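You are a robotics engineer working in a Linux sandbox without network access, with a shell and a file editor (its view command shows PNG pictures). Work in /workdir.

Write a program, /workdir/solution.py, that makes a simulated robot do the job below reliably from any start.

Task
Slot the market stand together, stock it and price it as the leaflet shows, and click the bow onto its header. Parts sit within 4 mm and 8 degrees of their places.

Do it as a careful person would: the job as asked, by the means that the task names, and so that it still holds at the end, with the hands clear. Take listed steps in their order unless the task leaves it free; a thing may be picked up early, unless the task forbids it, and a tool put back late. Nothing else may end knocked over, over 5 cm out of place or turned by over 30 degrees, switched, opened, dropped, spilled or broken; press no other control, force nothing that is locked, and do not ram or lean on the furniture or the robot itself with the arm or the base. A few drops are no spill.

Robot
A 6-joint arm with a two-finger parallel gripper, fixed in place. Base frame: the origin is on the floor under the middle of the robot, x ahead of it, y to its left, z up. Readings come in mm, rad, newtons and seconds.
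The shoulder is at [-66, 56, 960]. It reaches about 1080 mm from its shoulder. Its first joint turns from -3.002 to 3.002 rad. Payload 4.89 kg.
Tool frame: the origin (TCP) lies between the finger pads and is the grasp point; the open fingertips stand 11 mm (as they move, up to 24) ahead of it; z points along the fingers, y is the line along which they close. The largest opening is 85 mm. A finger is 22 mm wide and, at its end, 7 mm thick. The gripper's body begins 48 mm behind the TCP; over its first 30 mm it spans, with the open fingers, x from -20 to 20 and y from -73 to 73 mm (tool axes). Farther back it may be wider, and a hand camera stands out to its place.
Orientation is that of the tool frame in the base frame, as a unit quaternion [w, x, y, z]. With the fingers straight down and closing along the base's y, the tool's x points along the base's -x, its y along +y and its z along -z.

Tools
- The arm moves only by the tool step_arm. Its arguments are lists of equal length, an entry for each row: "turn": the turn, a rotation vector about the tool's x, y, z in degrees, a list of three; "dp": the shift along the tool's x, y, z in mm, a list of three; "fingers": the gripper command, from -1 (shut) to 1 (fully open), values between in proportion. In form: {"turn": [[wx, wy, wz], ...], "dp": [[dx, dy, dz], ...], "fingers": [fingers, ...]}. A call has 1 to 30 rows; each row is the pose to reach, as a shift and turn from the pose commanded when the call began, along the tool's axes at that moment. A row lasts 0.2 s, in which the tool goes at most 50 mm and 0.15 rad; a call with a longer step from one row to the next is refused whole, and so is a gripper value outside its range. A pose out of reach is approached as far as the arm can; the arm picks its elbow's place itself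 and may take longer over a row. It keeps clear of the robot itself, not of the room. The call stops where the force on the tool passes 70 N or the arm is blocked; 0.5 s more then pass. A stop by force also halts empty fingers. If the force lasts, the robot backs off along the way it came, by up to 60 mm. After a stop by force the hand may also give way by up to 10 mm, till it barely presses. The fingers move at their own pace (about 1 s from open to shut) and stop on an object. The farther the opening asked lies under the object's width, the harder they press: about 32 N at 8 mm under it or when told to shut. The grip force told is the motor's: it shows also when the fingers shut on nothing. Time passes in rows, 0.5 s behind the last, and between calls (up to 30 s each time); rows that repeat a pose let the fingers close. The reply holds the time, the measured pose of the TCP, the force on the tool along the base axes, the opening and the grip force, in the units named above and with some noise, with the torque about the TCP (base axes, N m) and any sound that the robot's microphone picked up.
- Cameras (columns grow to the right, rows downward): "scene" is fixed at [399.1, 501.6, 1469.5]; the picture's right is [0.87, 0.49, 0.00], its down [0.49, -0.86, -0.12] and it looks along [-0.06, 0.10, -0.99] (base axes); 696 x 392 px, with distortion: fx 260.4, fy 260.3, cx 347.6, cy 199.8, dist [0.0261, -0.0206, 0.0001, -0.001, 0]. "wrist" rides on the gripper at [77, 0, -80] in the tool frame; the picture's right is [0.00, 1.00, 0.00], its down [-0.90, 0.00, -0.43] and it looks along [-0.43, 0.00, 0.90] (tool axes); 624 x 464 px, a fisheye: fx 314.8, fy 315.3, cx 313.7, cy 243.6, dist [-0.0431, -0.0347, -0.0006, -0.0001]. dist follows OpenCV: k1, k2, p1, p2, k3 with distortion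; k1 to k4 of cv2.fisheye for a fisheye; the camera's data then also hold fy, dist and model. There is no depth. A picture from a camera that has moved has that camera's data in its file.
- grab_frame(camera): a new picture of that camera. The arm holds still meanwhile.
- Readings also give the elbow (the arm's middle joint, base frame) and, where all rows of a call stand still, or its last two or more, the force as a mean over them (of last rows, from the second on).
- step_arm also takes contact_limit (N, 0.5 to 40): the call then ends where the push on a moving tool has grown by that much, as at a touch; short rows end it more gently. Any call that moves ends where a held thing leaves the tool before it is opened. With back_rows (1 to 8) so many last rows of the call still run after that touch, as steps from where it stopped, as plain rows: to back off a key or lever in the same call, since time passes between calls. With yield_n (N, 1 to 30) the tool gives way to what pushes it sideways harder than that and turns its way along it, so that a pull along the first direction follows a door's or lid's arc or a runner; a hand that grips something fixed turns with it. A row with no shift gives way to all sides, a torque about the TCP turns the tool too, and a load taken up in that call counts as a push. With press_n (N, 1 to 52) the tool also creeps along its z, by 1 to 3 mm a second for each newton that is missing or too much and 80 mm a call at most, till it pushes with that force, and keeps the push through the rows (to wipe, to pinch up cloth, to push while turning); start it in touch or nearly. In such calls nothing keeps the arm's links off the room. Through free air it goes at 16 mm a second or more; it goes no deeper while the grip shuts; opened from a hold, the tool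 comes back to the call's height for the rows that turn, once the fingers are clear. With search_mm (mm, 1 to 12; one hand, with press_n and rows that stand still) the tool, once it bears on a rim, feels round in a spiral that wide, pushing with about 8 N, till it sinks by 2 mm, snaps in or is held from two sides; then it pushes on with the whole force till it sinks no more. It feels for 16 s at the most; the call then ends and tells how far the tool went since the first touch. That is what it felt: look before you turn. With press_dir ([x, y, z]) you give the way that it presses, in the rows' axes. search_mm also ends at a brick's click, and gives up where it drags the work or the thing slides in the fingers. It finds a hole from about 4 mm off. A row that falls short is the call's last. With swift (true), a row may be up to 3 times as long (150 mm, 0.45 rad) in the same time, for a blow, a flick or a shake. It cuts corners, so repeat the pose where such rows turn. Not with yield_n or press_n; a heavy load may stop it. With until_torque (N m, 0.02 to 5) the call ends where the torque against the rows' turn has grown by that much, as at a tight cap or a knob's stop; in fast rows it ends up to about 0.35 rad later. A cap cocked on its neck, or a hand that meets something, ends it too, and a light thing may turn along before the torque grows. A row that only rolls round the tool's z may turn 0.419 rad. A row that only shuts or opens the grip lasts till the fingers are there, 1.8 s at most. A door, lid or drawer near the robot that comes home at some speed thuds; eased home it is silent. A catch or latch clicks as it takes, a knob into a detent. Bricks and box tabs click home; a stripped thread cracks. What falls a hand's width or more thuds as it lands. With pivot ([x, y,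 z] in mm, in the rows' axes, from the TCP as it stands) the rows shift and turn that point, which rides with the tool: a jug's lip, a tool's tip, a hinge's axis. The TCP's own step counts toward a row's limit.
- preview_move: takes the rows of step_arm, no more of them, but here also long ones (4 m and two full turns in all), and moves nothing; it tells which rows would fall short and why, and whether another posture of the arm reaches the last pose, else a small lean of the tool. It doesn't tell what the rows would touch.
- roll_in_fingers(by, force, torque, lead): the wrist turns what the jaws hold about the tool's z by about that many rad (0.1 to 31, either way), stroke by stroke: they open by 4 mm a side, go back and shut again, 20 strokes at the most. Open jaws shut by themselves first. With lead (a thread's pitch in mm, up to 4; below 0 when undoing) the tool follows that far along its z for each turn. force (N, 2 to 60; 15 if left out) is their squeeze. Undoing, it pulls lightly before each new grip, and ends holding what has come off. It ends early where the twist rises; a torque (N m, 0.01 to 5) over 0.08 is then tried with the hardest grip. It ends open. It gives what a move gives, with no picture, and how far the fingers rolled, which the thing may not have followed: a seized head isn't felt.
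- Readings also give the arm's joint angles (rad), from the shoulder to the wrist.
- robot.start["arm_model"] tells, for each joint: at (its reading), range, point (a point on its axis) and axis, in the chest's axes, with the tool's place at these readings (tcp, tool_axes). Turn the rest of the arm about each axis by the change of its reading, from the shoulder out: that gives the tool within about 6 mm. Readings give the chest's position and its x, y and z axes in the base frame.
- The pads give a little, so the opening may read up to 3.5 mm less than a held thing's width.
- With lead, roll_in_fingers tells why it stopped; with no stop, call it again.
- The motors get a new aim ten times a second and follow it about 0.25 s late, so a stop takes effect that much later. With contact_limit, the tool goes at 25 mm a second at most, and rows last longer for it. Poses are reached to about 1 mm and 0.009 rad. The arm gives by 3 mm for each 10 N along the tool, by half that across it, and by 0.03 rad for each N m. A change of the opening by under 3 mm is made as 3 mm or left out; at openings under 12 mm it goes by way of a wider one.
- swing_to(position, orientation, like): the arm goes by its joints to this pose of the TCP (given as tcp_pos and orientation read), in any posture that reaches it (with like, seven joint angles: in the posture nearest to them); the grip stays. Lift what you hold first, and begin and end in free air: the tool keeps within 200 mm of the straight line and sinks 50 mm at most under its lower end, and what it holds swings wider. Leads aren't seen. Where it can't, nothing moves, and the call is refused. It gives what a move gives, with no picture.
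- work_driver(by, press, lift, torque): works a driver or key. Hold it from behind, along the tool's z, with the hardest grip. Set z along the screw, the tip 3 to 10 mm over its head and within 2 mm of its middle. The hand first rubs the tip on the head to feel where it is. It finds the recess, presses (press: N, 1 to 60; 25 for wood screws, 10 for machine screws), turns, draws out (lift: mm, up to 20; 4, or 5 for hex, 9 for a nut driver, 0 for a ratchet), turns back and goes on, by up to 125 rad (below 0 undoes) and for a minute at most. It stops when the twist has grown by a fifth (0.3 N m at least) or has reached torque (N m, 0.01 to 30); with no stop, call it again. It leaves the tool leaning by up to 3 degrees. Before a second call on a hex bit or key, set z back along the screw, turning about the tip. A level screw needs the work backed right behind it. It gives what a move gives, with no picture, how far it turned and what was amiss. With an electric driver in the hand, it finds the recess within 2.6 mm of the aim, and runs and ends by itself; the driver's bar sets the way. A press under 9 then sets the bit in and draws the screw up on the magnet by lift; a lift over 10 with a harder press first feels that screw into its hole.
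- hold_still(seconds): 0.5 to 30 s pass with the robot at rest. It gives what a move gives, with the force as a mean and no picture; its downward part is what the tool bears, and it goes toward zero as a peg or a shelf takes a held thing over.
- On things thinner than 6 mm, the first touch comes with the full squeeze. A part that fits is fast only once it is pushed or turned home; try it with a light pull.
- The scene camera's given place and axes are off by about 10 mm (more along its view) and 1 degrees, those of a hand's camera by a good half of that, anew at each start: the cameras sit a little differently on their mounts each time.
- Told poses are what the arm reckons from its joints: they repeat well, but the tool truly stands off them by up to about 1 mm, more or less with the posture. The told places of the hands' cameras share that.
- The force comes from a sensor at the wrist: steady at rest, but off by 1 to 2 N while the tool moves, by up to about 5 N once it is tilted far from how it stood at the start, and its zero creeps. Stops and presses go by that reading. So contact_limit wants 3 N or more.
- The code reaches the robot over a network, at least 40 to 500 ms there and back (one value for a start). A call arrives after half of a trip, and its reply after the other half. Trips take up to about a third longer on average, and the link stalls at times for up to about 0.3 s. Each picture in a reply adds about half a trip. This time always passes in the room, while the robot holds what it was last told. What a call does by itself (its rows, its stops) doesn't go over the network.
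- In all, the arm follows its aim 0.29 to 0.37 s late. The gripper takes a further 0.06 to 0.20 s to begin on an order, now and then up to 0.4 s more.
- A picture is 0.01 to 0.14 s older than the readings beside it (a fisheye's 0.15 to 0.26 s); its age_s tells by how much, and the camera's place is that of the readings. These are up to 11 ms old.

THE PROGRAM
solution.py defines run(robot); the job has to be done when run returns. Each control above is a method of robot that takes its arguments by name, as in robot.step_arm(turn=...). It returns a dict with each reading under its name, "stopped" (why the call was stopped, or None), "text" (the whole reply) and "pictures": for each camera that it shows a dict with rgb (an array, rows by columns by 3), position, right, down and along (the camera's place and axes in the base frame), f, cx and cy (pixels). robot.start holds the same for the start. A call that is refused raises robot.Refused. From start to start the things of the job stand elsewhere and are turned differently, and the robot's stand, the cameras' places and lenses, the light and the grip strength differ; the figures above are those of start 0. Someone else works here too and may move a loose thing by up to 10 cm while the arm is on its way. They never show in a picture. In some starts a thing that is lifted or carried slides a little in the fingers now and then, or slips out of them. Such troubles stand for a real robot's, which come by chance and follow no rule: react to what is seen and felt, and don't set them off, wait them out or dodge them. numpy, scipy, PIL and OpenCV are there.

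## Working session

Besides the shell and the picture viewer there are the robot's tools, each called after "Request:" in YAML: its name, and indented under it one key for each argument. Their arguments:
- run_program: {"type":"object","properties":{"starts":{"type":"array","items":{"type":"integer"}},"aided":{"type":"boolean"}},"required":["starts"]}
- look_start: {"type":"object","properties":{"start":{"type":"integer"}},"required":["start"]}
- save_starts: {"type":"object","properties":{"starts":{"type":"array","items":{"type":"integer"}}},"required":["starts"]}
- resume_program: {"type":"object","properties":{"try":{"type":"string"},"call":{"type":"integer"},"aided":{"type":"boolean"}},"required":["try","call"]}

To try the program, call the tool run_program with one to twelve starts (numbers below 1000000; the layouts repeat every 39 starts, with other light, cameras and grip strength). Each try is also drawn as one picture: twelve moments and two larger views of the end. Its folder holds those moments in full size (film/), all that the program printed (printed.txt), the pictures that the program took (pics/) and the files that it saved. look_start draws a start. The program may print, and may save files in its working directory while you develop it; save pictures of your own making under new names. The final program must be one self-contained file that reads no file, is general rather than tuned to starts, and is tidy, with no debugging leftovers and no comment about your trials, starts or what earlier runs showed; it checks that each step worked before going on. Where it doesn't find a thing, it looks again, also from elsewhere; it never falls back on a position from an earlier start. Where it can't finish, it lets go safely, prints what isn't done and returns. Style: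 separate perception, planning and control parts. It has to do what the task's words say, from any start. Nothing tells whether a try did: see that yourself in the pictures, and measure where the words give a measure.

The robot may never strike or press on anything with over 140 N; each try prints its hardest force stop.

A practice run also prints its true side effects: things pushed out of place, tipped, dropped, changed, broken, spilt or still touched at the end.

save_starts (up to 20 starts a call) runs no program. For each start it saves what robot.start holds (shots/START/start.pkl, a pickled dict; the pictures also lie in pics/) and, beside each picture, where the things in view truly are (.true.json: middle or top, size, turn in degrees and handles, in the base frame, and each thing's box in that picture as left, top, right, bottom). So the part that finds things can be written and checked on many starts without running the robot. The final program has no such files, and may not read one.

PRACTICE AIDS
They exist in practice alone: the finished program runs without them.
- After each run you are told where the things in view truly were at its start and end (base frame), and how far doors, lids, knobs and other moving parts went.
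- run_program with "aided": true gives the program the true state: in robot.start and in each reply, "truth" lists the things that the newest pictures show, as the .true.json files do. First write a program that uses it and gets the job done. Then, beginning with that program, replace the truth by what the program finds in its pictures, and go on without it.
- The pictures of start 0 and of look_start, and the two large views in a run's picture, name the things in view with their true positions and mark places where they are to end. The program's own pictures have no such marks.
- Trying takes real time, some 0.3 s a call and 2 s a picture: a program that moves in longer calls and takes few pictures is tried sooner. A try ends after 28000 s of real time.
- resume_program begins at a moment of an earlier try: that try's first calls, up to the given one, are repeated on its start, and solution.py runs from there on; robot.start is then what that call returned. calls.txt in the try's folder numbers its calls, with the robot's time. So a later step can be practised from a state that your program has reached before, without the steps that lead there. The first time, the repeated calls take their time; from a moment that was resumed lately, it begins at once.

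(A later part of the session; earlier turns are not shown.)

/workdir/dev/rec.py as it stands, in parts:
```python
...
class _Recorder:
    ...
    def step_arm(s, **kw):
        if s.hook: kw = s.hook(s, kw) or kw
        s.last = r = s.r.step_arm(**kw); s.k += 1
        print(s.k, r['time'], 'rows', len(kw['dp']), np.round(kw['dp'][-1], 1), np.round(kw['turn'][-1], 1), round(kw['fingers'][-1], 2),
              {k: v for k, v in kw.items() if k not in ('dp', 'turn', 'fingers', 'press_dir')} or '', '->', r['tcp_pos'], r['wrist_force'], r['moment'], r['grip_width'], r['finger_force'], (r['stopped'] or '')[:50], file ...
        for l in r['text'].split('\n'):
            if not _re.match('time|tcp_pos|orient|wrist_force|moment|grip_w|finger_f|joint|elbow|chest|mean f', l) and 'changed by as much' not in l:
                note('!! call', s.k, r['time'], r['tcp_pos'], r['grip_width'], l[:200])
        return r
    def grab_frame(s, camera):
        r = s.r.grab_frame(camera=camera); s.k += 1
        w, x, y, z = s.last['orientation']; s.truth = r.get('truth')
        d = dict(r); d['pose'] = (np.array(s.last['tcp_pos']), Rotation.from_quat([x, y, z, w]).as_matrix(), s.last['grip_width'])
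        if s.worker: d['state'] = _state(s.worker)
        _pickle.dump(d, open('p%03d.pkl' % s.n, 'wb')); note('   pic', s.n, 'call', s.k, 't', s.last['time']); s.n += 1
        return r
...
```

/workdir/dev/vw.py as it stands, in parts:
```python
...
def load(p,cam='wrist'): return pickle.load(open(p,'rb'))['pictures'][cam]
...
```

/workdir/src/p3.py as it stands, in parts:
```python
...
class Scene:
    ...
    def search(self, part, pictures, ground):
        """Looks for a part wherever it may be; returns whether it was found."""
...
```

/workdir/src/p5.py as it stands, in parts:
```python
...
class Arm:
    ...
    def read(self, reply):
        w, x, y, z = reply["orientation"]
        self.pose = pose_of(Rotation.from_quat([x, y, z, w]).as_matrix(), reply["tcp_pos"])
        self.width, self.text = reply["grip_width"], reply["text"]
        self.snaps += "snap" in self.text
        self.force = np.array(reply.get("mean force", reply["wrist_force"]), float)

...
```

```bash
cd /workdir && cat > dev/sum.py <<'E'
import sys,re,os
# one line per move that was not plain; ALL=1 prints all
for run in sys.argv[1:]:
    print('==',run); o=''; L=[]; rev=False
    for l in open('/workdir/runs/%s/log.txt'%run):
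        l=l.rstrip(); s=l.strip(); s2=re.sub(r'\s+',' ',s).replace('[ ','[')
        if s.startswith('MOVE'): rev=False; L.append(o); o=re.sub(r'(\.\d)\d+',r'\1',s2[5:]).replace('cost ','c').replace('.]',']').replace('. ',' ')
        elif s.startswith('gripped'): o+=' g'+s2.split(' [')[0].split()[-1]
        elif s.startswith('in hand'):
            v=[float(x) for x in re.findall(r'-?\d+\.\d*',s2)]
            if max(abs(v[1]),abs(v[3]))>3 or abs(v[5])>5 or v[0]<.3 or 'bow' in o[:4]: o+=' H%.2f(%.0f,%.0f,%.0f)'%(v[0],v[1],v[3],v[5])
        elif s.startswith('seat'): o+=' |'+s.split()[3]
        elif s.startswith('wiggle'): o+=' w'+s.split()[1]
        elif s.startswith('firm'): o+=' f'+s.split()[1]
        elif s.startswith('final'): rev=True
        elif s.startswith('FILL'): rev=False
        elif s.startswith('misfit'):
            m=re.sub(r'^misfit \D+','',s2).replace('None ',''); v=[float(x) for x in re.findall(r'-?\d+\.\d*',m)]
            bad=v[0]<.3 or sum(x*x for x in v[-6:-3])**.5>2.5 or max(map(abs,v[-3:-1]))>4
            if bad: o+=(' R:'+s2.split()[1]+s2.split()[2] if rev else '')+' M'+m
        elif s.startswith('!!') and 'snap' in s: o+=' snap'
        elif s.startswith('!!'): L.append(o); o='   '+s2[3:100]
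        elif re.match('DROP|PULL|Traceback|SET|  File|\w*Error',s): L.append(o); o='   '+s2[:130]
    L.append(o)
    for o in L:
        if o and (os.environ.get('ALL') or not re.match(r'^[a-z ]+ c\d\.\d \[[^]]*\] -?[\d.]+ [\d.]+ \[[^]]*\] g[\d.]+ \|[-\d.]+( w[-\d.]+)* f[-\d.]+$',o)): print(o[:400])
E
python dev/sum.py 036_start1551 036_start1351;python dev/sum.py 036_start1502 | grep -E "R:|card"
```

```text
== 036_start1551
   PULL middle shelf [-27.9 -28.6 -0. ] cost 0.3 g56.0
blue fizzer c0.2 [1 2 13] 0 54.0 [14 6 -23] g39.9 H0.61(5,13,-0) |1.2 f1.2
yellow fizzer c0.2 [-0 2 13] 0 54.0 [13 7 -27]
   SET yellow fizzer it is not where it was seen
pink lotion c0.1 [0 0 27] 0 54.0 [0 -0 -46] g39.5
   DROP pink lotion [-23.4 60.1 160.3] [0.6 -0.4 -0. ]
   SET pink lotion it slipped out of the fingers
   call 532 770.1 [422.0, 711.2, 1116.1] 84.7 heard: thud
   SET astray yellow card 0.04367528827894009
   SET astray green card 0.16855190850399598
   SET pink lotion there is no way to take it
   SET pink lotion there is no way to take it
bow c4.0 [0 -9 36] 0.0 85 [73 -16 12] g64.0 H0.64(-2,-1,-0) H0.69(-0,1,1) snap |0.7 R:greencandle M0.71 0.88 [-0.3 -2.5 0.3] [-1.9 1.6 -0. ] R:bluelotion M0.67 0.88 [-0.7 1.8 1.6] [2.3 1.2 -0.2] R:greenlotion M0.65 0.71 [-0.4 3.4 1.3] [3.1 0.7 0. ] R:greencandle M0.72 0.87 [-0.5 -3.1 0.6] [-2.3 1.8 -0. ] R:bluelotion M0.66 0.88 [-1.1 2.6 2.1] [3.4 1.5 -0.2] R:greenlotion M0.65 0.69 [-0.4 4.2 1.8] 
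   SET not done pink lotion there is no way to take it
== 036_start1351
blue card c0.5 [0 0 33] 0 16.0 [0 -0 -75] g2.1 |0.7 f0.7 M0.62 0.82 [0.4 -2.7 -2. ] [3.7 -0.4 -0.2] M0.71 0.81 [1.2 -2.6 0.4] [6.2 -1.2 -0.4]
   SET blue card it does not sit right M0.79 0.85 [1.2 -2.4 0.5] [6.8 -1.3 -0.5] M0.71 0.82 [1.5 -2.4 0.7] [6.7 -1.6 -0.6]
blue card c0.4 [0 0 33] 0 16.0 [0 -0 -75] g2.1 |1.1 f1.1 M0.69 0.82 [0.2 -2.6 -2. ] [4. -0.4 0.1] M0.68 0.79 [0.9 -2.7 -0. ] [5.8 -1. -0.5]
   SET blue card it does not sit right M0.67 0.82 [0.7 -2.7 0.1] [5.8 -0.9 -0.5] M0.64 0.81 [1.1 -2.7 1.1] [6.5 -1.2 -0.8]
bow c4.7 [0 -9 38] 0.0 85 [85 -30 20] g66.0 H0.55(-1,-8,6) H0.56(1,-1,-1) |12.8 H0.57(0,-0,-0) |12.4 |7.7 w7.4 f7.2 f7.1 f7.2 f7.2 f7.2 f7.1 |12.8 H0.58(-0,-0,2) |7.0 w7.4 f6.2 f5.9 f5.4 f5.8 f6.1 f6.2 |6.8 w6.6
   call 802 1202.2 [371.8, 777.2, 1049.9] 78.4 the forearm leant on something, up to 17 N f-0.8
   call 803 1203.8 [372.9, 778.5, 1052.1] 78.4 the forearm leant on something, up to 18 N
   call 804 1205.2 [371.9, 777.6, 1050.1] 78.4 the forearm leant on something, up to 20 N f-0.6
   call 805 1206.9 [373.4, 777.7, 1052.5] 78.4 the forearm leant on something, up to 20 N
   call 806 1208.3 [373.2, 776.2, 1050.2] 78.4 the forearm leant on something, up to 20 N f-0.5
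   call 807 1210.1 [371.8, 779.8, 1052.3] 78.4 the forearm leant on something, up to 20 N
   call 808 1211.5 [371.0, 778.3, 1050.1] 78.4 the forearm leant on something, up to 22 N f-0.6
   call 809 1213.4 [374.7, 776.8, 1053.0] 78.4 the forearm leant on something, up to 22 N
   call 810 1214.8 [374.4, 775.3, 1050.3] 78.4 the forearm leant on something, up to 17 N f-0.4
   call 811 1216.8 [371.0, 780.7, 1052.8] 78.4 the forearm leant on something, up to 18 N
   call 812 1218.2 [369.7, 779.8, 1050.5] 78.4 the forearm leant on something, up to 25 N f-0.2
   call 813 1219.5 [372.1, 781.7, 1057.6] 78.4 the forearm leant on something, up to 25 N |11.7 |-0.7 f-0.8 f-1.0 f-1.0 f-1.0 f-1.1 f-1.1 |11.1 |-0.6 f-1.1 f-1.0 f-1.1 f-1.1 f-1.0 f-1.2
   SET bow it does not click on
bow c8.2 [0 -4 38] 0.0 85 [89 -32 20] g66.5 H0.47(-5,-9,5) H0.65(1,0,1)
   call 910 1381.7 [370.2, 776.4, 1064.4] 78.4 the forearm leant on something, up to 12 N
   call 911 1382.7 [370.5, 776.2, 1064.3] 78.4 the forearm leant on something, up to 13 N
   call 912 1383.7 [370.6, 776.2, 1064.3] 78.4 the forearm leant on something, up to 13 N
   call 913 1385.1 [369.9, 775.9, 1065.2] 78.4 the forearm leant on something, up to 28 N |19.0
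   call 914 1386.1 [370.0, 776.9, 1068.7] 78.4 the forearm leant on something, up to 19 N
   call 917 1388.5 [370.6, 775.3, 1068.3] 78.4 the forearm leant on something, up to 21 N
   call 918 1389.5 [370.4, 775.4, 1068.2] 78.4 the forearm leant on something, up to 22 N
   call 919 1390.5 [370.9, 775.9, 1067.6] 78.4 the forearm leant on something, up to 23 N
   call 920 1393.4 [372.0, 773.0, 1077.9] 78.4 the forearm leant on something, up to 109 N
   call 920 1393.4 [372.0, 773.0, 1077.9] 78.4 hardest press of base, trunk or arm so far: 56 N
   call 920 1393.4 [372.0, 773.0, 1077.9] 78.4 stops so far: 1
   call 920 1393.4 [372.0, 773.0, 1077.9] 78.4 stopped in row 6: the arm was blocked (forearm on som
   call 921 1395.3 [372.2, 772.6, 1108.3] 78.4 the forearm leant on something, up to 6 N
   call 921 1395.3 [372.2, 772.6, 1108.3] 78.4 hardest press of base, trunk or arm so far: 56 N
   call 921 1395.3 [372.2, 772.6, 1108.3] 78.4 stops so far: 1
   call 922 1402.1 [423.5, 496.9, 833.1] 78.4 hardest press of base, trunk or arm so far: 56 N
   call 922 1402.1 [423.5, 496.9, 833.1] 78.4 stops so far: 1
   call 923 1408.5 [540.3, 297.8, 815.3] 78.4 hardest press of base, trunk or arm so far: 56 N
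   call 923 1408.5 [540.3, 297.8, 815.3] 78.4 stops so far: 1
   call 924 1410.0 [539.9, 297.5, 798.5] 78.4 hardest press of base, trunk or arm so far: 56 N
   call 924 1410.0 [539.9, 297.5, 798.5] 78.4 stops so far: 1
   call 925 1411.5 [539.6, 297.3, 791.0] 78.4 hardest press of base, trunk or arm so far: 56 N
   call 925 1411.5 [539.6, 297.3, 791.0] 78.4 stops so far: 1
   call 926 1414.2 [540.0, 298.0, 790.2] 78.4 hardest press of base, trunk or arm so far: 56 N
   call 926 1414.2 [540.0, 298.0, 790.2] 78.4 stops so far: 1
   call 927 1416.4 [540.0, 297.9, 790.2] 85.1 hardest press of base, trunk or arm so far: 56 N
   call 927 1416.4 [540.0, 297.9, 790.2] 85.1 stops so far: 1
   SET bow stopped in row 6: the arm was blocked (forearm on something outside); the commanded pose is now the measured one
   call 928 1417.7 [540.6, 298.3, 825.8] 85.1 hardest press of base, trunk or arm so far: 56 N
   call 928 1417.7 [540.6, 298.3, 825.8] 85.1 stops so far: 1
   call 929 1421.6 [532.6, 293.8, 996.8] 85.1 hardest press of base, trunk or arm so far: 56 N
   call 929 1421.6 [532.6, 293.8, 996.8] 85.1 stops so far: 1
   call 930 1422.6 [532.6, 293.8, 996.7] 85.1 hardest press of base, trunk or arm so far: 56 N
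   call 930 1422.6 [532.6, 293.8, 996.7] 85.1 stops so far: 1
   call 932 1423.9 [532.6, 293.8, 996.7] 85.1 hardest press of base, trunk or arm so far: 56 N
   call 932 1423.9 [532.6, 293.8, 996.7] 85.1 stops so far: 1
   call 933 1426.5 [571.5, 269.6, 995.0] 85.1 hardest press of base, trunk or arm so far: 56 N
   call 933 1426.5 [571.5, 269.6, 995.0] 85.1 stops so far: 1
   call 934 1427.5 [571.5, 269.6, 995.0] 85.1 hardest press of base, trunk or arm so far: 56 N
   call 934 1427.5 [571.5, 269.6, 995.0] 85.1 stops so far: 1
   call 936 1428.8 [571.5, 269.6, 995.0] 85.1 hardest press of base, trunk or arm so far: 56 N
   call 936 1428.8 [571.5, 269.6, 995.0] 85.1 stops so far: 1
   call 937 1432.9 [443.2, 290.6, 945.3] 85.1 hardest press of base, trunk or arm so far: 56 N
   call 937 1432.9 [443.2, 290.6, 945.3] 85.1 stops so far: 1
   call 938 1433.9 [443.2, 290.6, 945.3] 85.1 hardest press of base, trunk or arm so far: 56 N
   call 938 1433.9 [443.2, 290.6, 945.3] 85.1 stops so far: 1
   call 940 1437.6 [443.2, 290.6, 945.3] 85.1 hardest press of base, trunk or arm so far: 56 N
   call 940 1437.6 [443.2, 290.6, 945.3] 85.1 stops so far: 1
   call 941 1440.8 [566.6, 315.8, 902.6] 85.1 hardest press of base, trunk or arm so far: 56 N
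   call 941 1440.8 [566.6, 315.8, 902.6] 85.1 stops so far: 1
   call 942 1441.8 [566.5, 315.9, 902.7] 85.1 hardest press of base, trunk or arm so far: 56 N
   call 942 1441.8 [566.5, 315.9, 902.7] 85.1 stops so far: 1
   call 944 1443.1 [566.5, 315.9, 902.7] 85.1 hardest press of base, trunk or arm so far: 56 N
   call 944 1443.1 [566.5, 315.9, 902.7] 85.1 stops so far: 1
   call 945 1445.9 [572.4, 267.5, 941.7] 85.1 hardest press of base, trunk or arm so far: 56 N
   call 945 1445.9 [572.4, 267.5, 941.7] 85.1 stops so far: 1
   call 946 1446.9 [572.4, 267.6, 941.5] 85.1 hardest press of base, trunk or arm so far: 56 N
   call 946 1446.9 [572.4, 267.6, 941.5] 85.1 stops so far: 1
   call 948 1448.2 [572.4, 267.6, 941.6] 85.1 hardest press of base, trunk or arm so far: 56 N
   call 948 1448.2 [572.4, 267.6, 941.6] 85.1 stops so far: 1
   call 949 1454.7 [481.9, 307.9, 893.4] 85.1 hardest press of base, trunk or arm so far: 56 N
   call 949 1454.7 [481.9, 307.9, 893.4] 85.1 stops so far: 1
   call 950 1455.7 [481.9, 307.9, 893.4] 85.1 hardest press of base, trunk or arm so far: 56 N
   call 950 1455.7 [481.9, 307.9, 893.4] 85.1 stops so far: 1
bow c8.3 [0 -4 38] 0.0 85 [89 -32 20]
   call 952 1459.3 [481.9, 307.9, 893.4] 85.1 hardest press of base, trunk or arm so far: 56 N
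   call 952 1459.3 [481.9, 307.9, 893.4] 85.1 stops so far: 1
   call 953 1464.2 [543.4, 299.0, 814.8] 85.1 hardest press of base, trunk or arm so far: 56 N
   call 953 1464.2 [543.4, 299.0, 814.8] 85.1 stops so far: 1
   call 954 1465.2 [543.3, 299.0, 814.8] 85.1 hardest press of base, trunk or arm so far: 56 N
   call 954 1465.2 [543.3, 299.0, 814.8] 85.1 stops so far: 1
   call 956 1466.5 [540.8, 296.3, 812.2] 85.1 hardest press of base, trunk or arm so far: 56 N
   call 956 1466.5 [540.8, 296.3, 812.2] 85.1 stops so far: 1
   call 957 1468.2 [540.8, 296.5, 789.0] 85.1 hardest press of base, trunk or arm so far: 56 N
   call 957 1468.2 [540.8, 296.5, 789.0] 85.1 stops so far: 1
   call 958 1469.2 [540.9, 296.6, 789.1] 85.1 hardest press of base, trunk or arm so far: 56 N
   call 958 1469.2 [540.9, 296.6, 789.1] 85.1 stops so far: 1
   call 960 1471.2 [540.4, 297.6, 789.8] 65.5 hardest press of base, trunk or arm so far: 56 N
   call 960 1471.2 [540.4, 297.6, 789.8] 65.5 stops so far: 1
   call 961 1472.3 [540.3, 297.6, 789.7] 66.0 hardest press of base, trunk or arm so far: 56 N
   call 961 1472.3 [540.3, 297.6, 789.7] 66.0 stops so far: 1 g66.0
   call 962 1473.7 [539.9, 297.4, 803.6] 65.5 hardest press of base, trunk or arm so far: 56 N
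   call 962 1473.7 [539.9, 297.4, 803.6] 65.5 stops so far: 1
   call 963 1474.7 [539.9, 297.4, 803.6] 65.5 hardest press of base, trunk or arm so far: 56 N
   call 963 1474.7 [539.9, 297.4, 803.6] 65.5 stops so far: 1
   call 965 1476.6 [539.9, 297.7, 830.7] 65.5 hardest press of base, trunk or arm so far: 56 N
   call 965 1476.6 [539.9, 297.7, 830.7] 65.5 stops so far: 1
   call 966 1483.4 [423.0, 538.0, 845.7] 65.5 hardest press of base, trunk or arm so far: 56 N
   call 966 1483.4 [423.0, 538.0, 845.7] 65.5 stops so far: 1
   call 967 1490.3 [362.1, 768.1, 1082.3] 65.5 hardest press of base, trunk or arm so far: 56 N
   call 967 1490.3 [362.1, 768.1, 1082.3] 65.5 stops so far: 1
   call 968 1491.3 [361.8, 768.2, 1079.0] 65.5 hardest press of base, trunk or arm so far: 56 N
   call 968 1491.3 [361.8, 768.2, 1079.0] 65.5 stops so far: 1
   call 969 1492.3 [361.9, 768.2, 1079.0] 65.5 hardest press of base, trunk or arm so far: 56 N
   call 969 1492.3 [361.9, 768.2, 1079.0] 65.5 stops so far: 1 H0.59(-4,-7,6)
   call 971 1494.2 [365.3, 772.0, 1070.1] 78.0 the forearm leant on something, up to 46 N
   call 971 1494.2 [365.3, 772.0, 1070.1] 78.0 hardest press of base, trunk or arm so far: 56 N
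   call 971 1494.2 [365.3, 772.0, 1070.1] 78.0 stops so far: 1
   call 972 1495.2 [365.5, 772.1, 1070.3] 78.4 the forearm leant on something, up to 46 N
   call 972 1495.2 [365.5, 772.1, 1070.3] 78.4 hardest press of base, trunk or arm so far: 56 N
   call 972 1495.2 [365.5, 772.1, 1070.3] 78.4 stops so far: 1
   call 973 1496.2 [365.5, 772.1, 1070.3] 78.4 the forearm leant on something, up to 46 N
   call 973 1496.2 [365.5, 772.1, 1070.3] 78.4 hardest press of base, trunk or arm so far: 56 N
   call 973 1496.2 [365.5, 772.1, 1070.3] 78.4 stops so far: 1
   call 974 1498.3 [364.5, 770.9, 1071.2] 78.4 the forearm leant on something, up to 136 N
   call 974 1498.3 [364.5, 770.9, 1071.2] 78.4 hardest press of base, trunk or arm so far: 72 N
   call 974 1498.3 [364.5, 770.9, 1071.2] 78.4 stops so far: 2
   call 974 1498.3 [364.5, 770.9, 1071.2] 78.4 stopped in row 6: the arm was blocked (forearm on som
   call 975 1499.8 [364.5, 772.0, 1078.3] 78.4 the forearm leant on something, up to 60 N
   call 975 1499.8 [364.5, 772.0, 1078.3] 78.4 hardest press of base, trunk or arm so far: 72 N
   call 975 1499.8 [364.5, 772.0, 1078.3] 78.4 stops so far: 2
   call 976 1506.7 [458.1, 519.6, 825.1] 78.4 the forearm leant on something, up to 29 N
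   call 976 1506.7 [458.1, 519.6, 825.1] 78.4 hardest press of base, trunk or arm so far: 72 N
   call 976 1506.7 [458.1, 519.6, 825.1] 78.4 stops so far: 2
   call 977 1512.9 [538.0, 301.4, 811.6] 78.4 hardest press of base, trunk or arm so far: 72 N
   call 977 1512.9 [538.0, 301.4, 811.6] 78.4 stops so far: 2
   call 978 1514.4 [538.0, 301.5, 795.1] 78.4 hardest press of base, trunk or arm so far: 72 N
   call 978 1514.4 [538.0, 301.5, 795.1] 78.4 stops so far: 2
   call 979 1515.5 [538.3, 301.4, 794.5] 78.4 hardest press of base, trunk or arm so far: 72 N
   call 979 1515.5 [538.3, 301.4, 794.5] 78.4 stops so far: 2
   call 980 1518.2 [536.5, 300.8, 794.2] 78.4 hardest press of base, trunk or arm so far: 72 N
   call 980 1518.2 [536.5, 300.8, 794.2] 78.4 stops so far: 2
   call 981 1519.8 [536.5, 300.8, 794.3] 85.1 hardest press of base, trunk or arm so far: 72 N
   call 981 1519.8 [536.5, 300.8, 794.3] 85.1 stops so far: 2
   SET bow stopped in row 6: the arm was blocked (forearm on something outside); the commanded pose is now the measured one
   call 982 1521.1 [536.2, 300.6, 831.8] 85.1 hardest press of base, trunk or arm so far: 72 N
   call 982 1521.1 [536.2, 300.6, 831.8] 85.1 stops so far: 2
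   call 983 1524.8 [528.3, 296.4, 1004.8] 85.1 hardest press of base, trunk or arm so far: 72 N
   call 983 1524.8 [528.3, 296.4, 1004.8] 85.1 stops so far: 2
   call 984 1525.8 [528.3, 296.4, 1004.6] 85.1 hardest press of base, trunk or arm so far: 72 N
   call 984 1525.8 [528.3, 296.4, 1004.6] 85.1 stops so far: 2
   call 986 1527.1 [528.3, 296.4, 1004.7] 85.1 hardest press of base, trunk or arm so far: 72 N
   call 986 1527.1 [528.3, 296.4, 1004.7] 85.1 stops so far: 2
   call 987 1529.7 [568.4, 272.7, 1003.0] 85.1 hardest press of base, trunk or arm so far: 72 N
   call 987 1529.7 [568.4, 272.7, 1003.0] 85.1 stops so far: 2
   call 988 1530.7 [568.4, 272.7, 1003.1] 85.1 hardest press of base, trunk or arm so far: 72 N
   call 988 1530.7 [568.4, 272.7, 1003.1] 85.1 stops so far: 2
   call 990 1532.0 [568.5, 272.7, 1003.1] 85.1 hardest press of base, trunk or arm so far: 72 N
   call 990 1532.0 [568.5, 272.7, 1003.1] 85.1 stops so far: 2
   call 991 1536.1 [439.2, 292.5, 952.9] 85.1 hardest press of base, trunk or arm so far: 72 N
   call 991 1536.1 [439.2, 292.5, 952.9] 85.1 stops so far: 2
   call 992 1537.1 [439.2, 292.5, 952.9] 85.1 hardest press of base, trunk or arm so far: 72 N
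   call 992 1537.1 [439.2, 292.5, 952.9] 85.1 stops so far: 2
   call 994 1540.7 [439.2, 292.5, 952.9] 85.1 hardest press of base, trunk or arm so far: 72 N
   call 994 1540.7 [439.2, 292.5, 952.9] 85.1 stops so far: 2
< truncated lines 181-828 >
...call 1357 2111.9 [367.7, 773.4, 1066.7] 78.4 hardest press of base, trunk or arm so far: 72 N
   call 1357 2111.9 [367.7, 773.4, 1066.7] 78.4 stops so far: 2
   call 1358 2113.2 [367.7, 773.3, 1065.7] 78.4 hardest press of base, trunk or arm so far: 72 N
   call 1358 2113.2 [367.7, 773.3, 1065.7] 78.4 stops so far: 2 |15.0
   call 1359 2114.2 [368.4, 773.8, 1071.4] 78.4 hardest press of base, trunk or arm so far: 72 N
   call 1359 2114.2 [368.4, 773.8, 1071.4] 78.4 stops so far: 2
   call 1360 2115.2 [368.6, 775.3, 1067.9] 78.4 hardest press of base, trunk or arm so far: 72 N
   call 1360 2115.2 [368.6, 775.3, 1067.9] 78.4 stops so far: 2
   call 1361 2116.2 [368.6, 775.3, 1067.8] 78.4 hardest press of base, trunk or arm so far: 72 N
   call 1361 2116.2 [368.6, 775.3, 1067.8] 78.4 stops so far: 2
   call 1362 2117.2 [368.7, 775.2, 1066.8] 78.4 hardest press of base, trunk or arm so far: 72 N
   call 1362 2117.2 [368.7, 775.2, 1066.8] 78.4 stops so far: 2
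   call 1363 2118.4 [368.7, 775.0, 1065.6] 78.4 hardest press of base, trunk or arm so far: 72 N
   call 1363 2118.4 [368.7, 775.0, 1065.6] 78.4 stops so far: 2 |14.9
   call 1364 2119.4 [368.6, 774.9, 1071.1] 78.4 hardest press of base, trunk or arm so far: 72 N
   call 1364 2119.4 [368.6, 774.9, 1071.1] 78.4 stops so far: 2
   call 1365 2120.5 [366.3, 773.6, 1067.8] 78.4 hardest press of base, trunk or arm so far: 72 N
   call 1365 2120.5 [366.3, 773.6, 1067.8] 78.4 stops so far: 2
   call 1366 2121.5 [366.4, 773.5, 1067.8] 78.4 hardest press of base, trunk or arm so far: 72 N
   call 1366 2121.5 [366.4, 773.5, 1067.8] 78.4 stops so far: 2
   call 1367 2122.5 [366.4, 773.5, 1066.8] 78.4 hardest press of base, trunk or arm so far: 72 N
   call 1367 2122.5 [366.4, 773.5, 1066.8] 78.4 stops so far: 2
   call 1368 2123.7 [366.2, 773.3, 1065.8] 78.4 hardest press of base, trunk or arm so far: 72 N
   call 1368 2123.7 [366.2, 773.3, 1065.8] 78.4 stops so far: 2 |15.1
   call 1369 2124.8 [366.1, 773.5, 1071.6] 78.4 hardest press of base, trunk or arm so far: 72 N
   call 1369 2124.8 [366.1, 773.5, 1071.6] 78.4 stops so far: 2
   call 1370 2125.8 [366.1, 773.5, 1071.9] 78.4 hardest press of base, trunk or arm so far: 72 N
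   call 1370 2125.8 [366.1, 773.5, 1071.9] 78.4 stops so far: 2
   call 1372 2127.2 [369.6, 775.2, 1067.8] 78.4 hardest press of base, trunk or arm so far: 72 N
   call 1372 2127.2 [369.6, 775.2, 1067.8] 78.4 stops so far: 2
   call 1373 2128.2 [369.6, 775.2, 1067.7] 78.4 hardest press of base, trunk or arm so far: 72 N
   call 1373 2128.2 [369.6, 775.2, 1067.7] 78.4 stops so far: 2
   call 1374 2129.3 [369.6, 775.5, 1066.7] 78.4 hardest press of base, trunk or arm so far: 72 N
   call 1374 2129.3 [369.6, 775.5, 1066.7] 78.4 stops so far: 2
   call 1375 2130.5 [369.5, 775.5, 1065.8] 78.4 hardest press of base, trunk or arm so far: 72 N
   call 1375 2130.5 [369.5, 775.5, 1065.8] 78.4 stops so far: 2 |14.8
   call 1376 2131.5 [369.5, 775.6, 1071.6] 78.4 hardest press of base, trunk or arm so far: 72 N
   call 1376 2131.5 [369.5, 775.6, 1071.6] 78.4 stops so far: 2
   call 1377 2132.7 [365.5, 772.7, 1068.1] 78.4 hardest press of base, trunk or arm so far: 72 N
   call 1377 2132.7 [365.5, 772.7, 1068.1] 78.4 stops so far: 2
   call 1378 2133.7 [365.5, 772.7, 1068.1] 78.4 hardest press of base, trunk or arm so far: 72 N
   call 1378 2133.7 [365.5, 772.7, 1068.1] 78.4 stops so far: 2
   call 1379 2134.8 [365.5, 772.9, 1066.9] 78.4 hardest press of base, trunk or arm so far: 72 N
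   call 1379 2134.8 [365.5, 772.9, 1066.9] 78.4 stops so far: 2
   call 1380 2136.0 [365.4, 772.4, 1065.7] 78.4 hardest press of base, trunk or arm so far: 72 N
   call 1380 2136.0 [365.4, 772.4, 1065.7] 78.4 stops so far: 2 |14.7
   call 1381 2137.0 [365.5, 772.6, 1071.6] 78.4 hardest press of base, trunk or arm so far: 72 N
   call 1381 2137.0 [365.5, 772.6, 1071.6] 78.4 stops so far: 2
   call 1382 2138.2 [370.5, 777.2, 1068.0] 78.4 hardest press of base, trunk or arm so far: 72 N
   call 1382 2138.2 [370.5, 777.2, 1068.0] 78.4 stops so far: 2
   call 1383 2139.3 [370.5, 777.2, 1067.9] 78.4 hardest press of base, trunk or arm so far: 72 N
   call 1383 2139.3 [370.5, 777.2, 1067.9] 78.4 stops so far: 2
   call 1384 2140.3 [370.4, 777.1, 1067.1] 78.4 hardest press of base, trunk or arm so far: 72 N
   call 1384 2140.3 [370.4, 777.1, 1067.1] 78.4 stops so far: 2
   call 1385 2141.9 [370.9, 777.4, 1057.6] 78.4 hardest press of base, trunk or arm so far: 72 N
   call 1385 2141.9 [370.9, 777.4, 1057.6] 78.4 stops so far: 2 |6.6
   call 1386 2144.5 [370.5, 776.6, 1058.3] 78.4 hardest press of base, trunk or arm so far: 72 N
   call 1386 2144.5 [370.5, 776.6, 1058.3] 78.4 stops so far: 2 w7.3
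   call 1387 2145.8 [370.1, 776.5, 1060.0] 78.4 hardest press of base, trunk or arm so far: 72 N
   call 1387 2145.8 [370.1, 776.5, 1060.0] 78.4 stops so far: 2 snap
   call 1388 2147.9 [368.8, 776.0, 1053.0] 78.4 hardest press of base, trunk or arm so far: 72 N
   call 1388 2147.9 [368.8, 776.0, 1053.0] 78.4 stops so far: 2 f2.0
   call 1389 2149.1 [369.6, 776.5, 1052.2] 85.1 hardest press of base, trunk or arm so far: 72 N
   call 1389 2149.1 [369.6, 776.5, 1052.2] 85.1 stops so far: 2
   call 1390 2150.4 [370.4, 777.2, 1100.9] 85.1 hardest press of base, trunk or arm so far: 72 N
   call 1390 2150.4 [370.4, 777.2, 1100.9] 85.1 stops so far: 2
   call 1391 2153.7 [363.6, 756.8, 1159.5] 85.1 hardest press of base, trunk or arm so far: 72 N
   call 1391 2153.7 [363.6, 756.8, 1159.5] 85.1 stops so far: 2
   call 1392 2154.7 [363.7, 756.9, 1159.4] 85.1 hardest press of base, trunk or arm so far: 72 N
   call 1392 2154.7 [363.7, 756.9, 1159.4] 85.1 stops so far: 2
   call 1394 2156.4 [363.6, 756.9, 1159.4] 85.1 hardest press of base, trunk or arm so far: 72 N
   call 1394 2156.4 [363.6, 756.9, 1159.4] 85.1 stops so far: 2
   call 1395 2159.3 [320.5, 657.3, 1072.1] 85.1 hardest press of base, trunk or arm so far: 72 N
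   call 1395 2159.3 [320.5, 657.3, 1072.1] 85.1 stops so far: 2
   call 1396 2160.3 [320.5, 657.3, 1072.0] 85.1 hardest press of base, trunk or arm so far: 72 N
   call 1396 2160.3 [320.5, 657.3, 1072.0] 85.1 stops so far: 2
   call 1398 2161.6 [320.5, 657.3, 1072.1] 85.1 hardest press of base, trunk or arm so far: 72 N
   call 1398 2161.6 [320.5, 657.3, 1072.1] 85.1 stops so far: 2
   call 1399 2167.2 [241.4, 659.3, 1065.4] 85.1 hardest press of base, trunk or arm so far: 72 N
   call 1399 2167.2 [241.4, 659.3, 1065.4] 85.1 stops so far: 2
   call 1400 2168.3 [241.5, 659.3, 1065.3] 85.1 hardest press of base, trunk or arm so far: 72 N
   call 1400 2168.3 [241.5, 659.3, 1065.3] 85.1 stops so far: 2
   call 1402 2169.6 [241.5, 659.3, 1065.3] 85.1 hardest press of base, trunk or arm so far: 72 N
   call 1402 2169.6 [241.5, 659.3, 1065.3] 85.1 stops so far: 2
   call 1403 2172.0 [250.7, 595.4, 1040.7] 85.1 hardest press of base, trunk or arm so far: 72 N
   call 1403 2172.0 [250.7, 595.4, 1040.7] 85.1 stops so far: 2
   call 1404 2173.0 [250.7, 595.4, 1040.6] 85.1 hardest press of base, trunk or arm so far: 72 N
   call 1404 2173.0 [250.7, 595.4, 1040.6] 85.1 stops so far: 2 R:pinklotion M0.64 0.78 [-0.5 2.7 1. ] [2.6 1.1 0.1] R:greenlotion M0.62 0.69 [-0.2 3.4 0.9] [2.6 0.5 0.1] R:yellowcard M0.66 0.57 [0.2 -3.7 0.3] [4.6 -0.6 -0.3] R:greencard M0.60 0.89 [-0.4 1.4 -2.5] [-1.4 -1.1 0.5]
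   call 1406 2176.3 [250.7, 595.4, 1040.6] 85.1 hardest press of base, trunk or arm so far: 72 N
   call 1406 2176.3 [250.7, 595.4, 1040.6] 85.1 stops so far: 2
   call 1407 2178.1 [290.6, 577.0, 948.5] 85.1 hardest press of base, trunk or arm so far: 72 N
   call 1407 2178.1 [290.6, 577.0, 948.5] 85.1 stops so far: 2
   call 1408 2179.2 [290.6, 577.2, 948.2] 85.1 hardest press of base, trunk or arm so far: 72 N
   call 1408 2179.2 [290.6, 577.2, 948.2] 85.1 stops so far: 2 M0.63 0.73 [0.5 -2.4 -1.4] [4.8 -1.2 -0.8]
   call 1410 2180.8 [290.6, 577.2, 948.2] 85.1 hardest press of base, trunk or arm so far: 72 N
   call 1410 2180.8 [290.6, 577.2, 948.2] 85.1 stops so far: 2
   call 1411 2185.3 [342.5, 579.0, 941.7] 85.1 hardest press of base, trunk or arm so far: 72 N
   call 1411 2185.3 [342.5, 579.0, 941.7] 85.1 stops so far: 2
   call 1412 2186.3 [342.4, 579.0, 941.8] 85.1 hardest press of base, trunk or arm so far: 72 N
   call 1412 2186.3 [342.4, 579.0, 941.8] 85.1 stops so far: 2
   call 1414 2187.6 [342.4, 579.0, 941.8] 85.1 hardest press of base, trunk or arm so far: 72 N
   call 1414 2187.6 [342.4, 579.0, 941.8] 85.1 stops so far: 2
   call 1415 2191.7 [255.6, 598.5, 941.3] 85.1 hardest press of base, trunk or arm so far: 72 N
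   call 1415 2191.7 [255.6, 598.5, 941.3] 85.1 stops so far: 2
   call 1416 2192.7 [255.7, 598.5, 941.3] 85.1 hardest press of base, trunk or arm so far: 72 N
   call 1416 2192.7 [255.7, 598.5, 941.3] 85.1 stops so far: 2 M0.63 0.61 [0.4 -2.8 0.5] [6.2 -0.7 -0.6]
yellow card c0.4 [0 0 33] 0 16.0 [0 -0 -72]
   call 1418 2195.1 [255.7, 598.5, 941.3] 85.1 hardest press of base, trunk or arm so far: 72 N
   call 1418 2195.1 [255.7, 598.5, 941.3] 85.1 stops so far: 2
   call 1419 2197.3 [296.6, 594.8, 894.1] 16.1 hardest press of base, trunk or arm so far: 72 N
   call 1419 2197.3 [296.6, 594.8, 894.1] 16.1 stops so far: 2
   call 1420 2198.3 [296.5, 594.9, 894.1] 16.1 hardest press of base, trunk or arm so far: 72 N
   call 1420 2198.3 [296.5, 594.9, 894.1] 16.1 stops so far: 2
   call 1422 2199.6 [296.4, 594.7, 890.7] 16.1 hardest press of base, trunk or arm so far: 72 N
   call 1422 2199.6 [296.4, 594.7, 890.7] 16.1 stops so far: 2
   call 1423 2201.3 [296.4, 594.9, 869.0] 15.6 hardest press of base, trunk or arm so far: 72 N
   call 1423 2201.3 [296.4, 594.9, 869.0] 15.6 stops so far: 2
   call 1424 2202.3 [296.4, 594.9, 869.0] 15.6 hardest press of base, trunk or arm so far: 72 N
   call 1424 2202.3 [296.4, 594.9, 869.0] 15.6 stops so far: 2
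   call 1426 2204.3 [296.2, 594.8, 869.0] 2.1 hardest press of base, trunk or arm so far: 72 N
   call 1426 2204.3 [296.2, 594.8, 869.0] 2.1 stops so far: 2
   call 1427 2205.3 [296.2, 594.8, 869.0] 2.1 hardest press of base, trunk or arm so far: 72 N
   call 1427 2205.3 [296.2, 594.8, 869.0] 2.1 stops so far: 2 g2.1
   call 1428 2206.7 [296.2, 594.9, 884.9] 2.1 hardest press of base, trunk or arm so far: 72 N
   call 1428 2206.7 [296.2, 594.9, 884.9] 2.1 stops so far: 2
   call 1429 2207.8 [296.2, 594.9, 884.9] 2.1 hardest press of base, trunk or arm so far: 72 N
   call 1429 2207.8 [296.2, 594.9, 884.9] 2.1 stops so far: 2
   call 1431 2209.2 [296.1, 594.8, 900.7] 2.1 hardest press of base, trunk or arm so far: 72 N
   call 1431 2209.2 [296.1, 594.8, 900.7] 2.1 stops so far: 2
   call 1432 2210.9 [303.4, 601.2, 901.3] 2.1 hardest press of base, trunk or arm so far: 72 N
   call 1432 2210.9 [303.4, 601.2, 901.3] 2.1 stops so far: 2
   call 1433 2211.9 [303.3, 601.1, 897.5] 2.1 hardest press of base, trunk or arm so far: 72 N
   call 1433 2211.9 [303.3, 601.1, 897.5] 2.1 stops so far: 2
   call 1434 2212.9 [303.3, 601.1, 897.4] 2.1 hardest press of base, trunk or arm so far: 72 N
   call 1434 2212.9 [303.3, 601.1, 897.4] 2.1 stops so far: 2
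   call 1436 2214.9 [303.0, 601.0, 884.2] 2.1 hardest press of base, trunk or arm so far: 72 N
   call 1436 2214.9 [303.0, 601.0, 884.2] 2.1 stops so far: 2
   call 1437 2215.9 [303.0, 601.0, 884.3] 2.1 hardest press of base, trunk or arm so far: 72 N
   call 1437 2215.9 [303.0, 601.0, 884.3] 2.1 stops so far: 2
   call 1438 2216.9 [303.1, 600.9, 883.0] 2.1 hardest press of base, trunk or arm so far: 72 N
   call 1438 2216.9 [303.1, 600.9, 883.0] 2.1 stops so far: 2
   call 1439 2218.8 [303.5, 601.3, 869.9] 2.1 hardest press of base, trunk or arm so far: 72 N
   call 1439 2218.8 [303.5, 601.3, 869.9] 2.1 stops so far: 2 |0.5
   call 1440 2220.0 [303.4, 601.2, 869.9] 2.1 hardest press of base, trunk or arm so far: 72 N
   call 1440 2220.0 [303.4, 601.2, 869.9] 2.1 stops so far: 2 f0.5
   call 1441 2221.2 [303.4, 601.2, 869.9] 14.0 hardest press of base, trunk or arm so far: 72 N
   call 1441 2221.2 [303.4, 601.2, 869.9] 14.0 stops so far: 2
   call 1442 2222.5 [302.5, 600.5, 918.9] 14.0 hardest press of base, trunk or arm so far: 72 N
   call 1442 2222.5 [302.5, 600.5, 918.9] 14.0 stops so far: 2
   call 1443 2225.8 [290.9, 578.2, 948.2] 84.9 hardest press of base, trunk or arm so far: 72 N
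   call 1443 2225.8 [290.9, 578.2, 948.2] 84.9 stops so far: 2
   call 1444 2226.8 [290.8, 578.2, 948.2] 84.9 hardest press of base, trunk or arm so far: 72 N
   call 1444 2226.8 [290.8, 578.2, 948.2] 84.9 stops so far: 2
   call 1446 2228.5 [290.8, 578.2, 948.2] 84.9 hardest press of base, trunk or arm so far: 72 N
   call 1446 2228.5 [290.8, 578.2, 948.2] 84.9 stops so far: 2
   call 1447 2231.4 [321.5, 657.0, 1072.1] 84.9 hardest press of base, trunk or arm so far: 72 N
   call 1447 2231.4 [321.5, 657.0, 1072.1] 84.9 stops so far: 2
   call 1448 2232.4 [321.4, 657.0, 1072.1] 84.9 hardest press of base, trunk or arm so far: 72 N
   call 1448 2232.4 [321.4, 657.0, 1072.1] 84.9 stops so far: 2
   call 1450 2233.7 [321.4, 657.0, 1072.1] 84.9 hardest press of base, trunk or arm so far: 72 N
   call 1450 2233.7 [321.4, 657.0, 1072.1] 84.9 stops so far: 2
   call 1451 2239.3 [242.2, 660.7, 1065.2] 84.9 hardest press of base, trunk or arm so far: 72 N
   call 1451 2239.3 [242.2, 660.7, 1065.2] 84.9 stops so far: 2
   call 1452 2240.4 [242.3, 660.7, 1065.3] 84.9 hardest press of base, trunk or arm so far: 72 N
   call 1452 2240.4 [242.3, 660.7, 1065.3] 84.9 stops so far: 2
   call 1454 2241.7 [242.2, 660.7, 1065.3] 84.9 hardest press of base, trunk or arm so far: 72 N
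   call 1454 2241.7 [242.2, 660.7, 1065.3] 84.9 stops so far: 2
   call 1455 2244.1 [251.8, 596.4, 1041.3] 84.9 hardest press of base, trunk or arm so far: 72 N
   call 1455 2244.1 [251.8, 596.4, 1041.3] 84.9 stops so far: 2
   call 1456 2245.2 [251.8, 596.4, 1041.2] 84.9 hardest press of base, trunk or arm so far: 72 N
   call 1456 2245.2 [251.8, 596.4, 1041.2] 84.9 stops so far: 2 R:pinkfizzer M0.69 0.96 [1.6 -1.7 2.5] [-1.9 1.2 60.1] R:bluelotion M0.65 0.82 [-0.9 2.7 1. ] [3.1 2. 0.1] R:pinklotion M0.64 0.77 [-0.7 3. 1.6] [3.5 1.6 0.1] R:greenlotion M0.64 0.69 [-0.2 4. 1.4] [3.6 0.4 0.1] R:greencard M0.61 0.89 [-0.4 1.6 -4.1] [-2.1 -1.3 0.3] R:bluecard M0.75 0.9 [0.3 0.2 1. ] [-4.8 -0.2 -0.9]
   SET not done green card it does not sit right
yellow card c0.4 [0 0 33] 0 16.0 [0 -0 91] g2.1 |0.0 f0.0 M0.55 0.68 [0.1 -2.7 -2.2] [3.4 -0.3 -0.1] M0.49 0.68 [0.3 -2.4 -3.9] [3.6 -0.6 -0.3]
   SET yellow card it does not sit right
bow c0.1 [0 -1 29] 0 85 [5 -1 6] g63.2 H0.63(1,0,-0) H0.56(-0,1,-0) snap |1.6 R:greencard M0.58 0.94 [0.5 1.3 -3.6] [-2.1 -2.5 -0.2]
   SET not done green card it does not sit right
   SET not done blue card what it rests on is missing/workdir/dev/sum.py:23: SyntaxWarning: invalid escape sequence '\w'
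  elif re.match('DROP|PULL|Traceback|SET|  File|\w*Error',s): L.append(o); o='   '+s2[:130]
/workdir/dev/sum.py:23: SyntaxWarning: invalid escape sequence '\w'
  elif re.match('DROP|PULL|Traceback|SET|  File|\w*Error',s): L.append(o); o='   '+s2[:130]
```

```bash
cd /workdir && sed -i "s/_re.match('time|tcp_pos/_re.match('hardest|stops so|time|tcp_pos/" dev/rec.py && sed -i "s/print(s.k, r\['time'\], 'rows'/print(s.k, r['time'], 'rows'/; s/(r\['stopped'\] or '')\[:50\], file/(r['stopped'] or '')[:50], np.round(r['joint angles'], 2).tolist(), r['elbow'], file/" dev/rec.py && python - <<'E'
s=open('dev/sum.py').read()
s=s.replace("        elif s.startswith('!!') and 'snap' in s","        elif re.search('hardest|stops so',s): pass\n        elif 'leant' in s: o+=' LEANT'*('LEANT' not in o)\n        elif s.startswith('!!') and 'snap' in s").replace("re.match('DROP|PULL|Traceback|SET|  File|\\w*Error',s)","re.match(r'DROP|PULL|Traceback|SET|File|\\w*Error',s)")
s=s.replace("    for o in L:\n","    n=0\n    for o in L:\n").replace(": print(o[:400])",":\n            n+=1\n            if n<int(os.environ.get('MAX',16)): print(o[:260])")
open('dev/sum.py','w').write(s)
E
grep -E "^(90[5-9]|91[0-4]|92[01]|96[7-9]|97[0-5]) " runs/036_start1351/steps.txt | tr -s ' ' | cut -c1-200; grep -E "pic .* call (90[0-9]|91[0-9]|96[0-9]|97[0-9]) " runs/036_start1351/log.txt; python -c "
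import pickle;d=pickle.load(open('shots/0/start.pkl','rb'));print(list(d))" 2>/dev/null || ls shots | head -3
```

```text
905 1371.2 rows 30 [270.4 -16.5 -13.5] [-54.8 -24.6 -61. ] 0.51 -> [427.3, 540.7, 837.6] [-0.6, -1.5, 0.7] [0.11, 0.01, 0.11] 65.5 2.6 
906 1378.0 rows 30 [-66.7 323.8 -81.5] [-26.1 -40.6 -35.4] 0.51 -> [368.7, 774.5, 1077.4] [-2.8, -1.5, 1.5] [-0.19, 0.2, -0.16] 77.3 34.4 
907 1379.0 rows 1 [ 3. 0. -0.5] [-0. -0. -0.] 0.51 {'contact_limit': 8} -> [368.6, 774.6, 1074.5] [-3.1, -1.2, 1.8] [-0.2, 0.23, -0.19] 78.4 34.2 
908 1380.0 rows 1 [ 0. 0. -0.] [0. 0. 0.] 0.51 -> [368.6, 774.6, 1074.4] [-2.9, -1.3, 1.7] [-0.19, 0.22, -0.18] 78.4 33.8 
910 1381.7 rows 2 [12. 0.1 0.9] [ 0.1 -0.6 0.1] 0.51 {'contact_limit': 6} -> [370.2, 776.4, 1064.4] [-2.6, -1.5, 1.9] [-0.22, 0.24, -0.11] 78.4 34.1 
911 1382.7 rows 1 [ 0. -0. 0.] [0. 0. 0.] 0.51 -> [370.5, 776.2, 1064.3] [-2.6, -1.5, 1.9] [-0.22, 0.24, -0.12] 78.4 34.0 
912 1383.7 rows 1 [ 1. 0. -0.2] [0. 0. 0.] 0.51 -> [370.6, 776.2, 1064.3] [-2.7, -1.6, 1.9] [-0.22, 0.25, -0.12] 78.4 33.8 
913 1385.1 rows 6 [19.7 0. -3.6] [0. 0. 0.] 0.51 {'contact_limit': 3} -> [369.9, 775.9, 1065.2] [-2.7, -1.4, 1.7] [-0.2, 0.25, -0.15] 78.4 34.0 stopped in row 4: the force on the tool changed by
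914 1386.1 rows 1 [-5.9 -0. 1.2] [0. 0. 0.] 0.51 -> [370.0, 776.9, 1068.7] [-2.4, -1.6, 1.0] [-0.14, 0.16, -0.1] 78.4 33.7 
920 1393.4 rows 6 [21.6 0. -4.7] [0. 0. 0.] 0.51 {'contact_limit': 3} -> [372.0, 773.0, 1077.9] [-2.3, -1.6, 0.6] [-0.1, 0.14, -0.11] 78.4 34.1 stopped in row 6: the arm was blocked (forearm on 
921 1395.3 rows 3 [-29.9 0.3 7.4] [ 0. -0. 0.] 0.51 -> [372.2, 772.6, 1108.3] [-2.9, -1.1, 0.8] [-0.1, 0.17, -0.21] 78.4 34.0 
967 1490.3 rows 30 [-62.4 315.9 -94.5] [-25.4 -42. -35.3] 0.51 -> [362.1, 768.1, 1082.3] [-2.7, -1.5, 1.6] [-0.19, 0.2, -0.15] 65.5 2.3 
968 1491.3 rows 1 [ 3. -0. -0.4] [-0. -0. -0.] 0.51 {'contact_limit': 8} -> [361.8, 768.2, 1079.0] [-2.6, -1.2, 2.0] [-0.2, 0.24, -0.15] 65.5 3.0 
969 1492.3 rows 1 [ 0. -0. 0.] [0. 0. 0.] 0.51 -> [361.9, 768.2, 1079.0] [-2.8, -1.4, 1.9] [-0.19, 0.24, -0.16] 65.5 3.5 
971 1494.2 rows 3 [16.7 0. 5.2] [-0. -6.3 -0.1] 0.51 {'contact_limit': 6} -> [365.3, 772.0, 1070.1] [-2.3, -1.4, 1.6] [-0.2, 0.22, -0.11] 78.0 34.1 
972 1495.2 rows 1 [0. 0. 0.] [0. 0. 0.] 0.51 -> [365.5, 772.1, 1070.3] [-2.2, -1.1, 1.5] [-0.18, 0.21, -0.12] 78.4 34.2 
973 1496.2 rows 1 [ 1. -0. -0.2] [0. 0. 0.] 0.51 -> [365.5, 772.1, 1070.3] [-2.4, -1.3, 1.6] [-0.19, 0.22, -0.12] 78.4 33.6 
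974 1498.3 rows 6 [20.4 -0. -4.9] [0. 0. 0.] 0.51 {'contact_limit': 3} -> [364.5, 770.9, 1071.2] [-3.4, -1.6, 1.0] [-0.14, 0.2, -0.2] 78.4 34.3 stopped in row 6: the arm was blocked (forearm on 
975 1499.8 rows 1 [-8.7 0.1 2.4] [ 0. 0. -0.] 0.51 -> [364.5, 772.0, 1078.3] [-2.6, -1.1, 1.7] [-0.2, 0.24, -0.15] 78.4 33.4 
   pic 151 call 903 t 1362.7
   pic 152 call 909 t 1380.0
   pic 153 call 916 t 1387.1
   pic 162 call 964 t 1474.7
   pic 163 call 970 t 1492.3
['stopped', 'text', 'time', 'tcp_pos', 'orientation', 'wrist_force', 'moment', 'grip_width', 'finger_force', 'joint angles', 'elbow', 'chest position', 'chest axes', 'pictures', 'arm_model']
```

```bash
cd /workdir && ls runs/036_start1351/film; sed -n '912p' runs/036_start1351/calls.txt; cat > solution.py <<'E'
import numpy as np, pickle
def run(robot):
    s=robot.start; print(s['tcp_pos'],s['orientation'],s['joint angles'],s['elbow'])
    pickle.dump({k:v for k,v in s.items() if k!='pictures'},open('st.pkl','wb'))
    robot.grab_frame(camera='scene')
E
```

```text
00_0s.png
01_50s.png
02_103s.png
03_216s.png
04_338s.png
05_518s.png
06_721s.png
07_891s.png
08_1096s.png
09_1500s.png
10_1853s.png
11_2245s.png
912 1383.7 s step_arm
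```

Request:
resume_program:
  try: "036_start1351"
  call: 912
  aided: true

```text
start 1351: the program ran to its end; ended at 1384 s after 1 calls; force stops 0; side effects: stand bow is still touched; stand price is still touched; picture: runs/037_start1351/film.png
truly, at the start (base frame, mm): plywood stand base middle [297.0, 707.0, 769.0], turned -45.0 degrees; stepped side middle [416.0, 569.0, 884.0], turned -45.0 degrees; stepped side middle [442.0, 543.0, 884.0], turned -45.0 degrees; pink header board middle [627.0, 599.0, 799.0], turned -45.0 degrees; teal name strip middle [607.0, 578.0, 781.0], turned -45.0 degrees; white stand shelf middle [16.0, 858.0, 783.0], turned -45.0 degrees; pink bath fizzer middle [491.0, 431.0, 790.0], turned -45.0 degrees; blue bath fizzer middle [526.0, 379.0, 790.0], turned 151.0 degrees; yellow bath fizzer middle [447.0, 475.0, 790.0], turned -45.0 degrees; yellow price card middle [444.0, 399.0, 792.0], turned -45.0 degrees; white stand shelf middle [76.0, 918.0, 783.0], turned -45.0 degrees; green votive candle middle [581.0, 434.0, 793.0], turned -45.0 degrees; orange votive candle middle [494.0, 522.0, 793.0], turned -45.0 degrees; purple votive candle middle [537.0, 478.0, 793.0], turned -45.0 degrees; green price card middle [485.0, 359.0, 792.0], turned -45.0 degrees; white stand shelf middle [152.0, 945.0, 783.0], turned -45.0 degrees
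truly, at the end (base frame, mm): plywood stand base middle [297.0, 707.0, 769.0], turned -45.0 degrees; stepped side middle [375.0, 630.0, 883.0], turned -45.0 degrees; stepped side middle [216.0, 788.0, 883.0], turned -45.0 degrees; pink header board middle [368.0, 783.0, 993.0], turned -45.0 degrees; white stand shelf middle [251.0, 663.0, 816.0], turned -45.0 degrees; pink bath fizzer middle [196.0, 717.0, 835.0], turned 17.0 degrees; blue bath fizzer middle [232.0, 682.0, 835.0], turned -178.0 degrees; yellow bath fizzer middle [270.0, 644.0, 835.0], turned -15.0 degrees; white stand shelf middle [295.0, 707.0, 851.0], turned -45.0 degrees; orange votive candle middle [276.0, 724.0, 873.0], turned -45.0 degrees; purple votive candle middle [314.0, 688.0, 873.0], turned -44.0 degrees; green price card middle [347.0, 648.0, 871.0], turned -45.0 degrees; white stand shelf middle [338.0, 751.0, 886.0], turned -45.0 degrees; pink mini lotion middle [320.0, 770.0, 919.0], turned -46.0 degrees; green mini lotion middle [356.0, 732.0, 919.0], turned -45.0 degrees; blue price card middle [389.0, 691.0, 907.0], turned -45.0 degrees
[370.4, 776.2, 1064.1] [0.712, -0.244, 0.591, 0.29] [1.127, 0.976, 0.0, 1.375, 4.117, 1.915, -0.072] [205.0, 321.0, 1197.8]
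```

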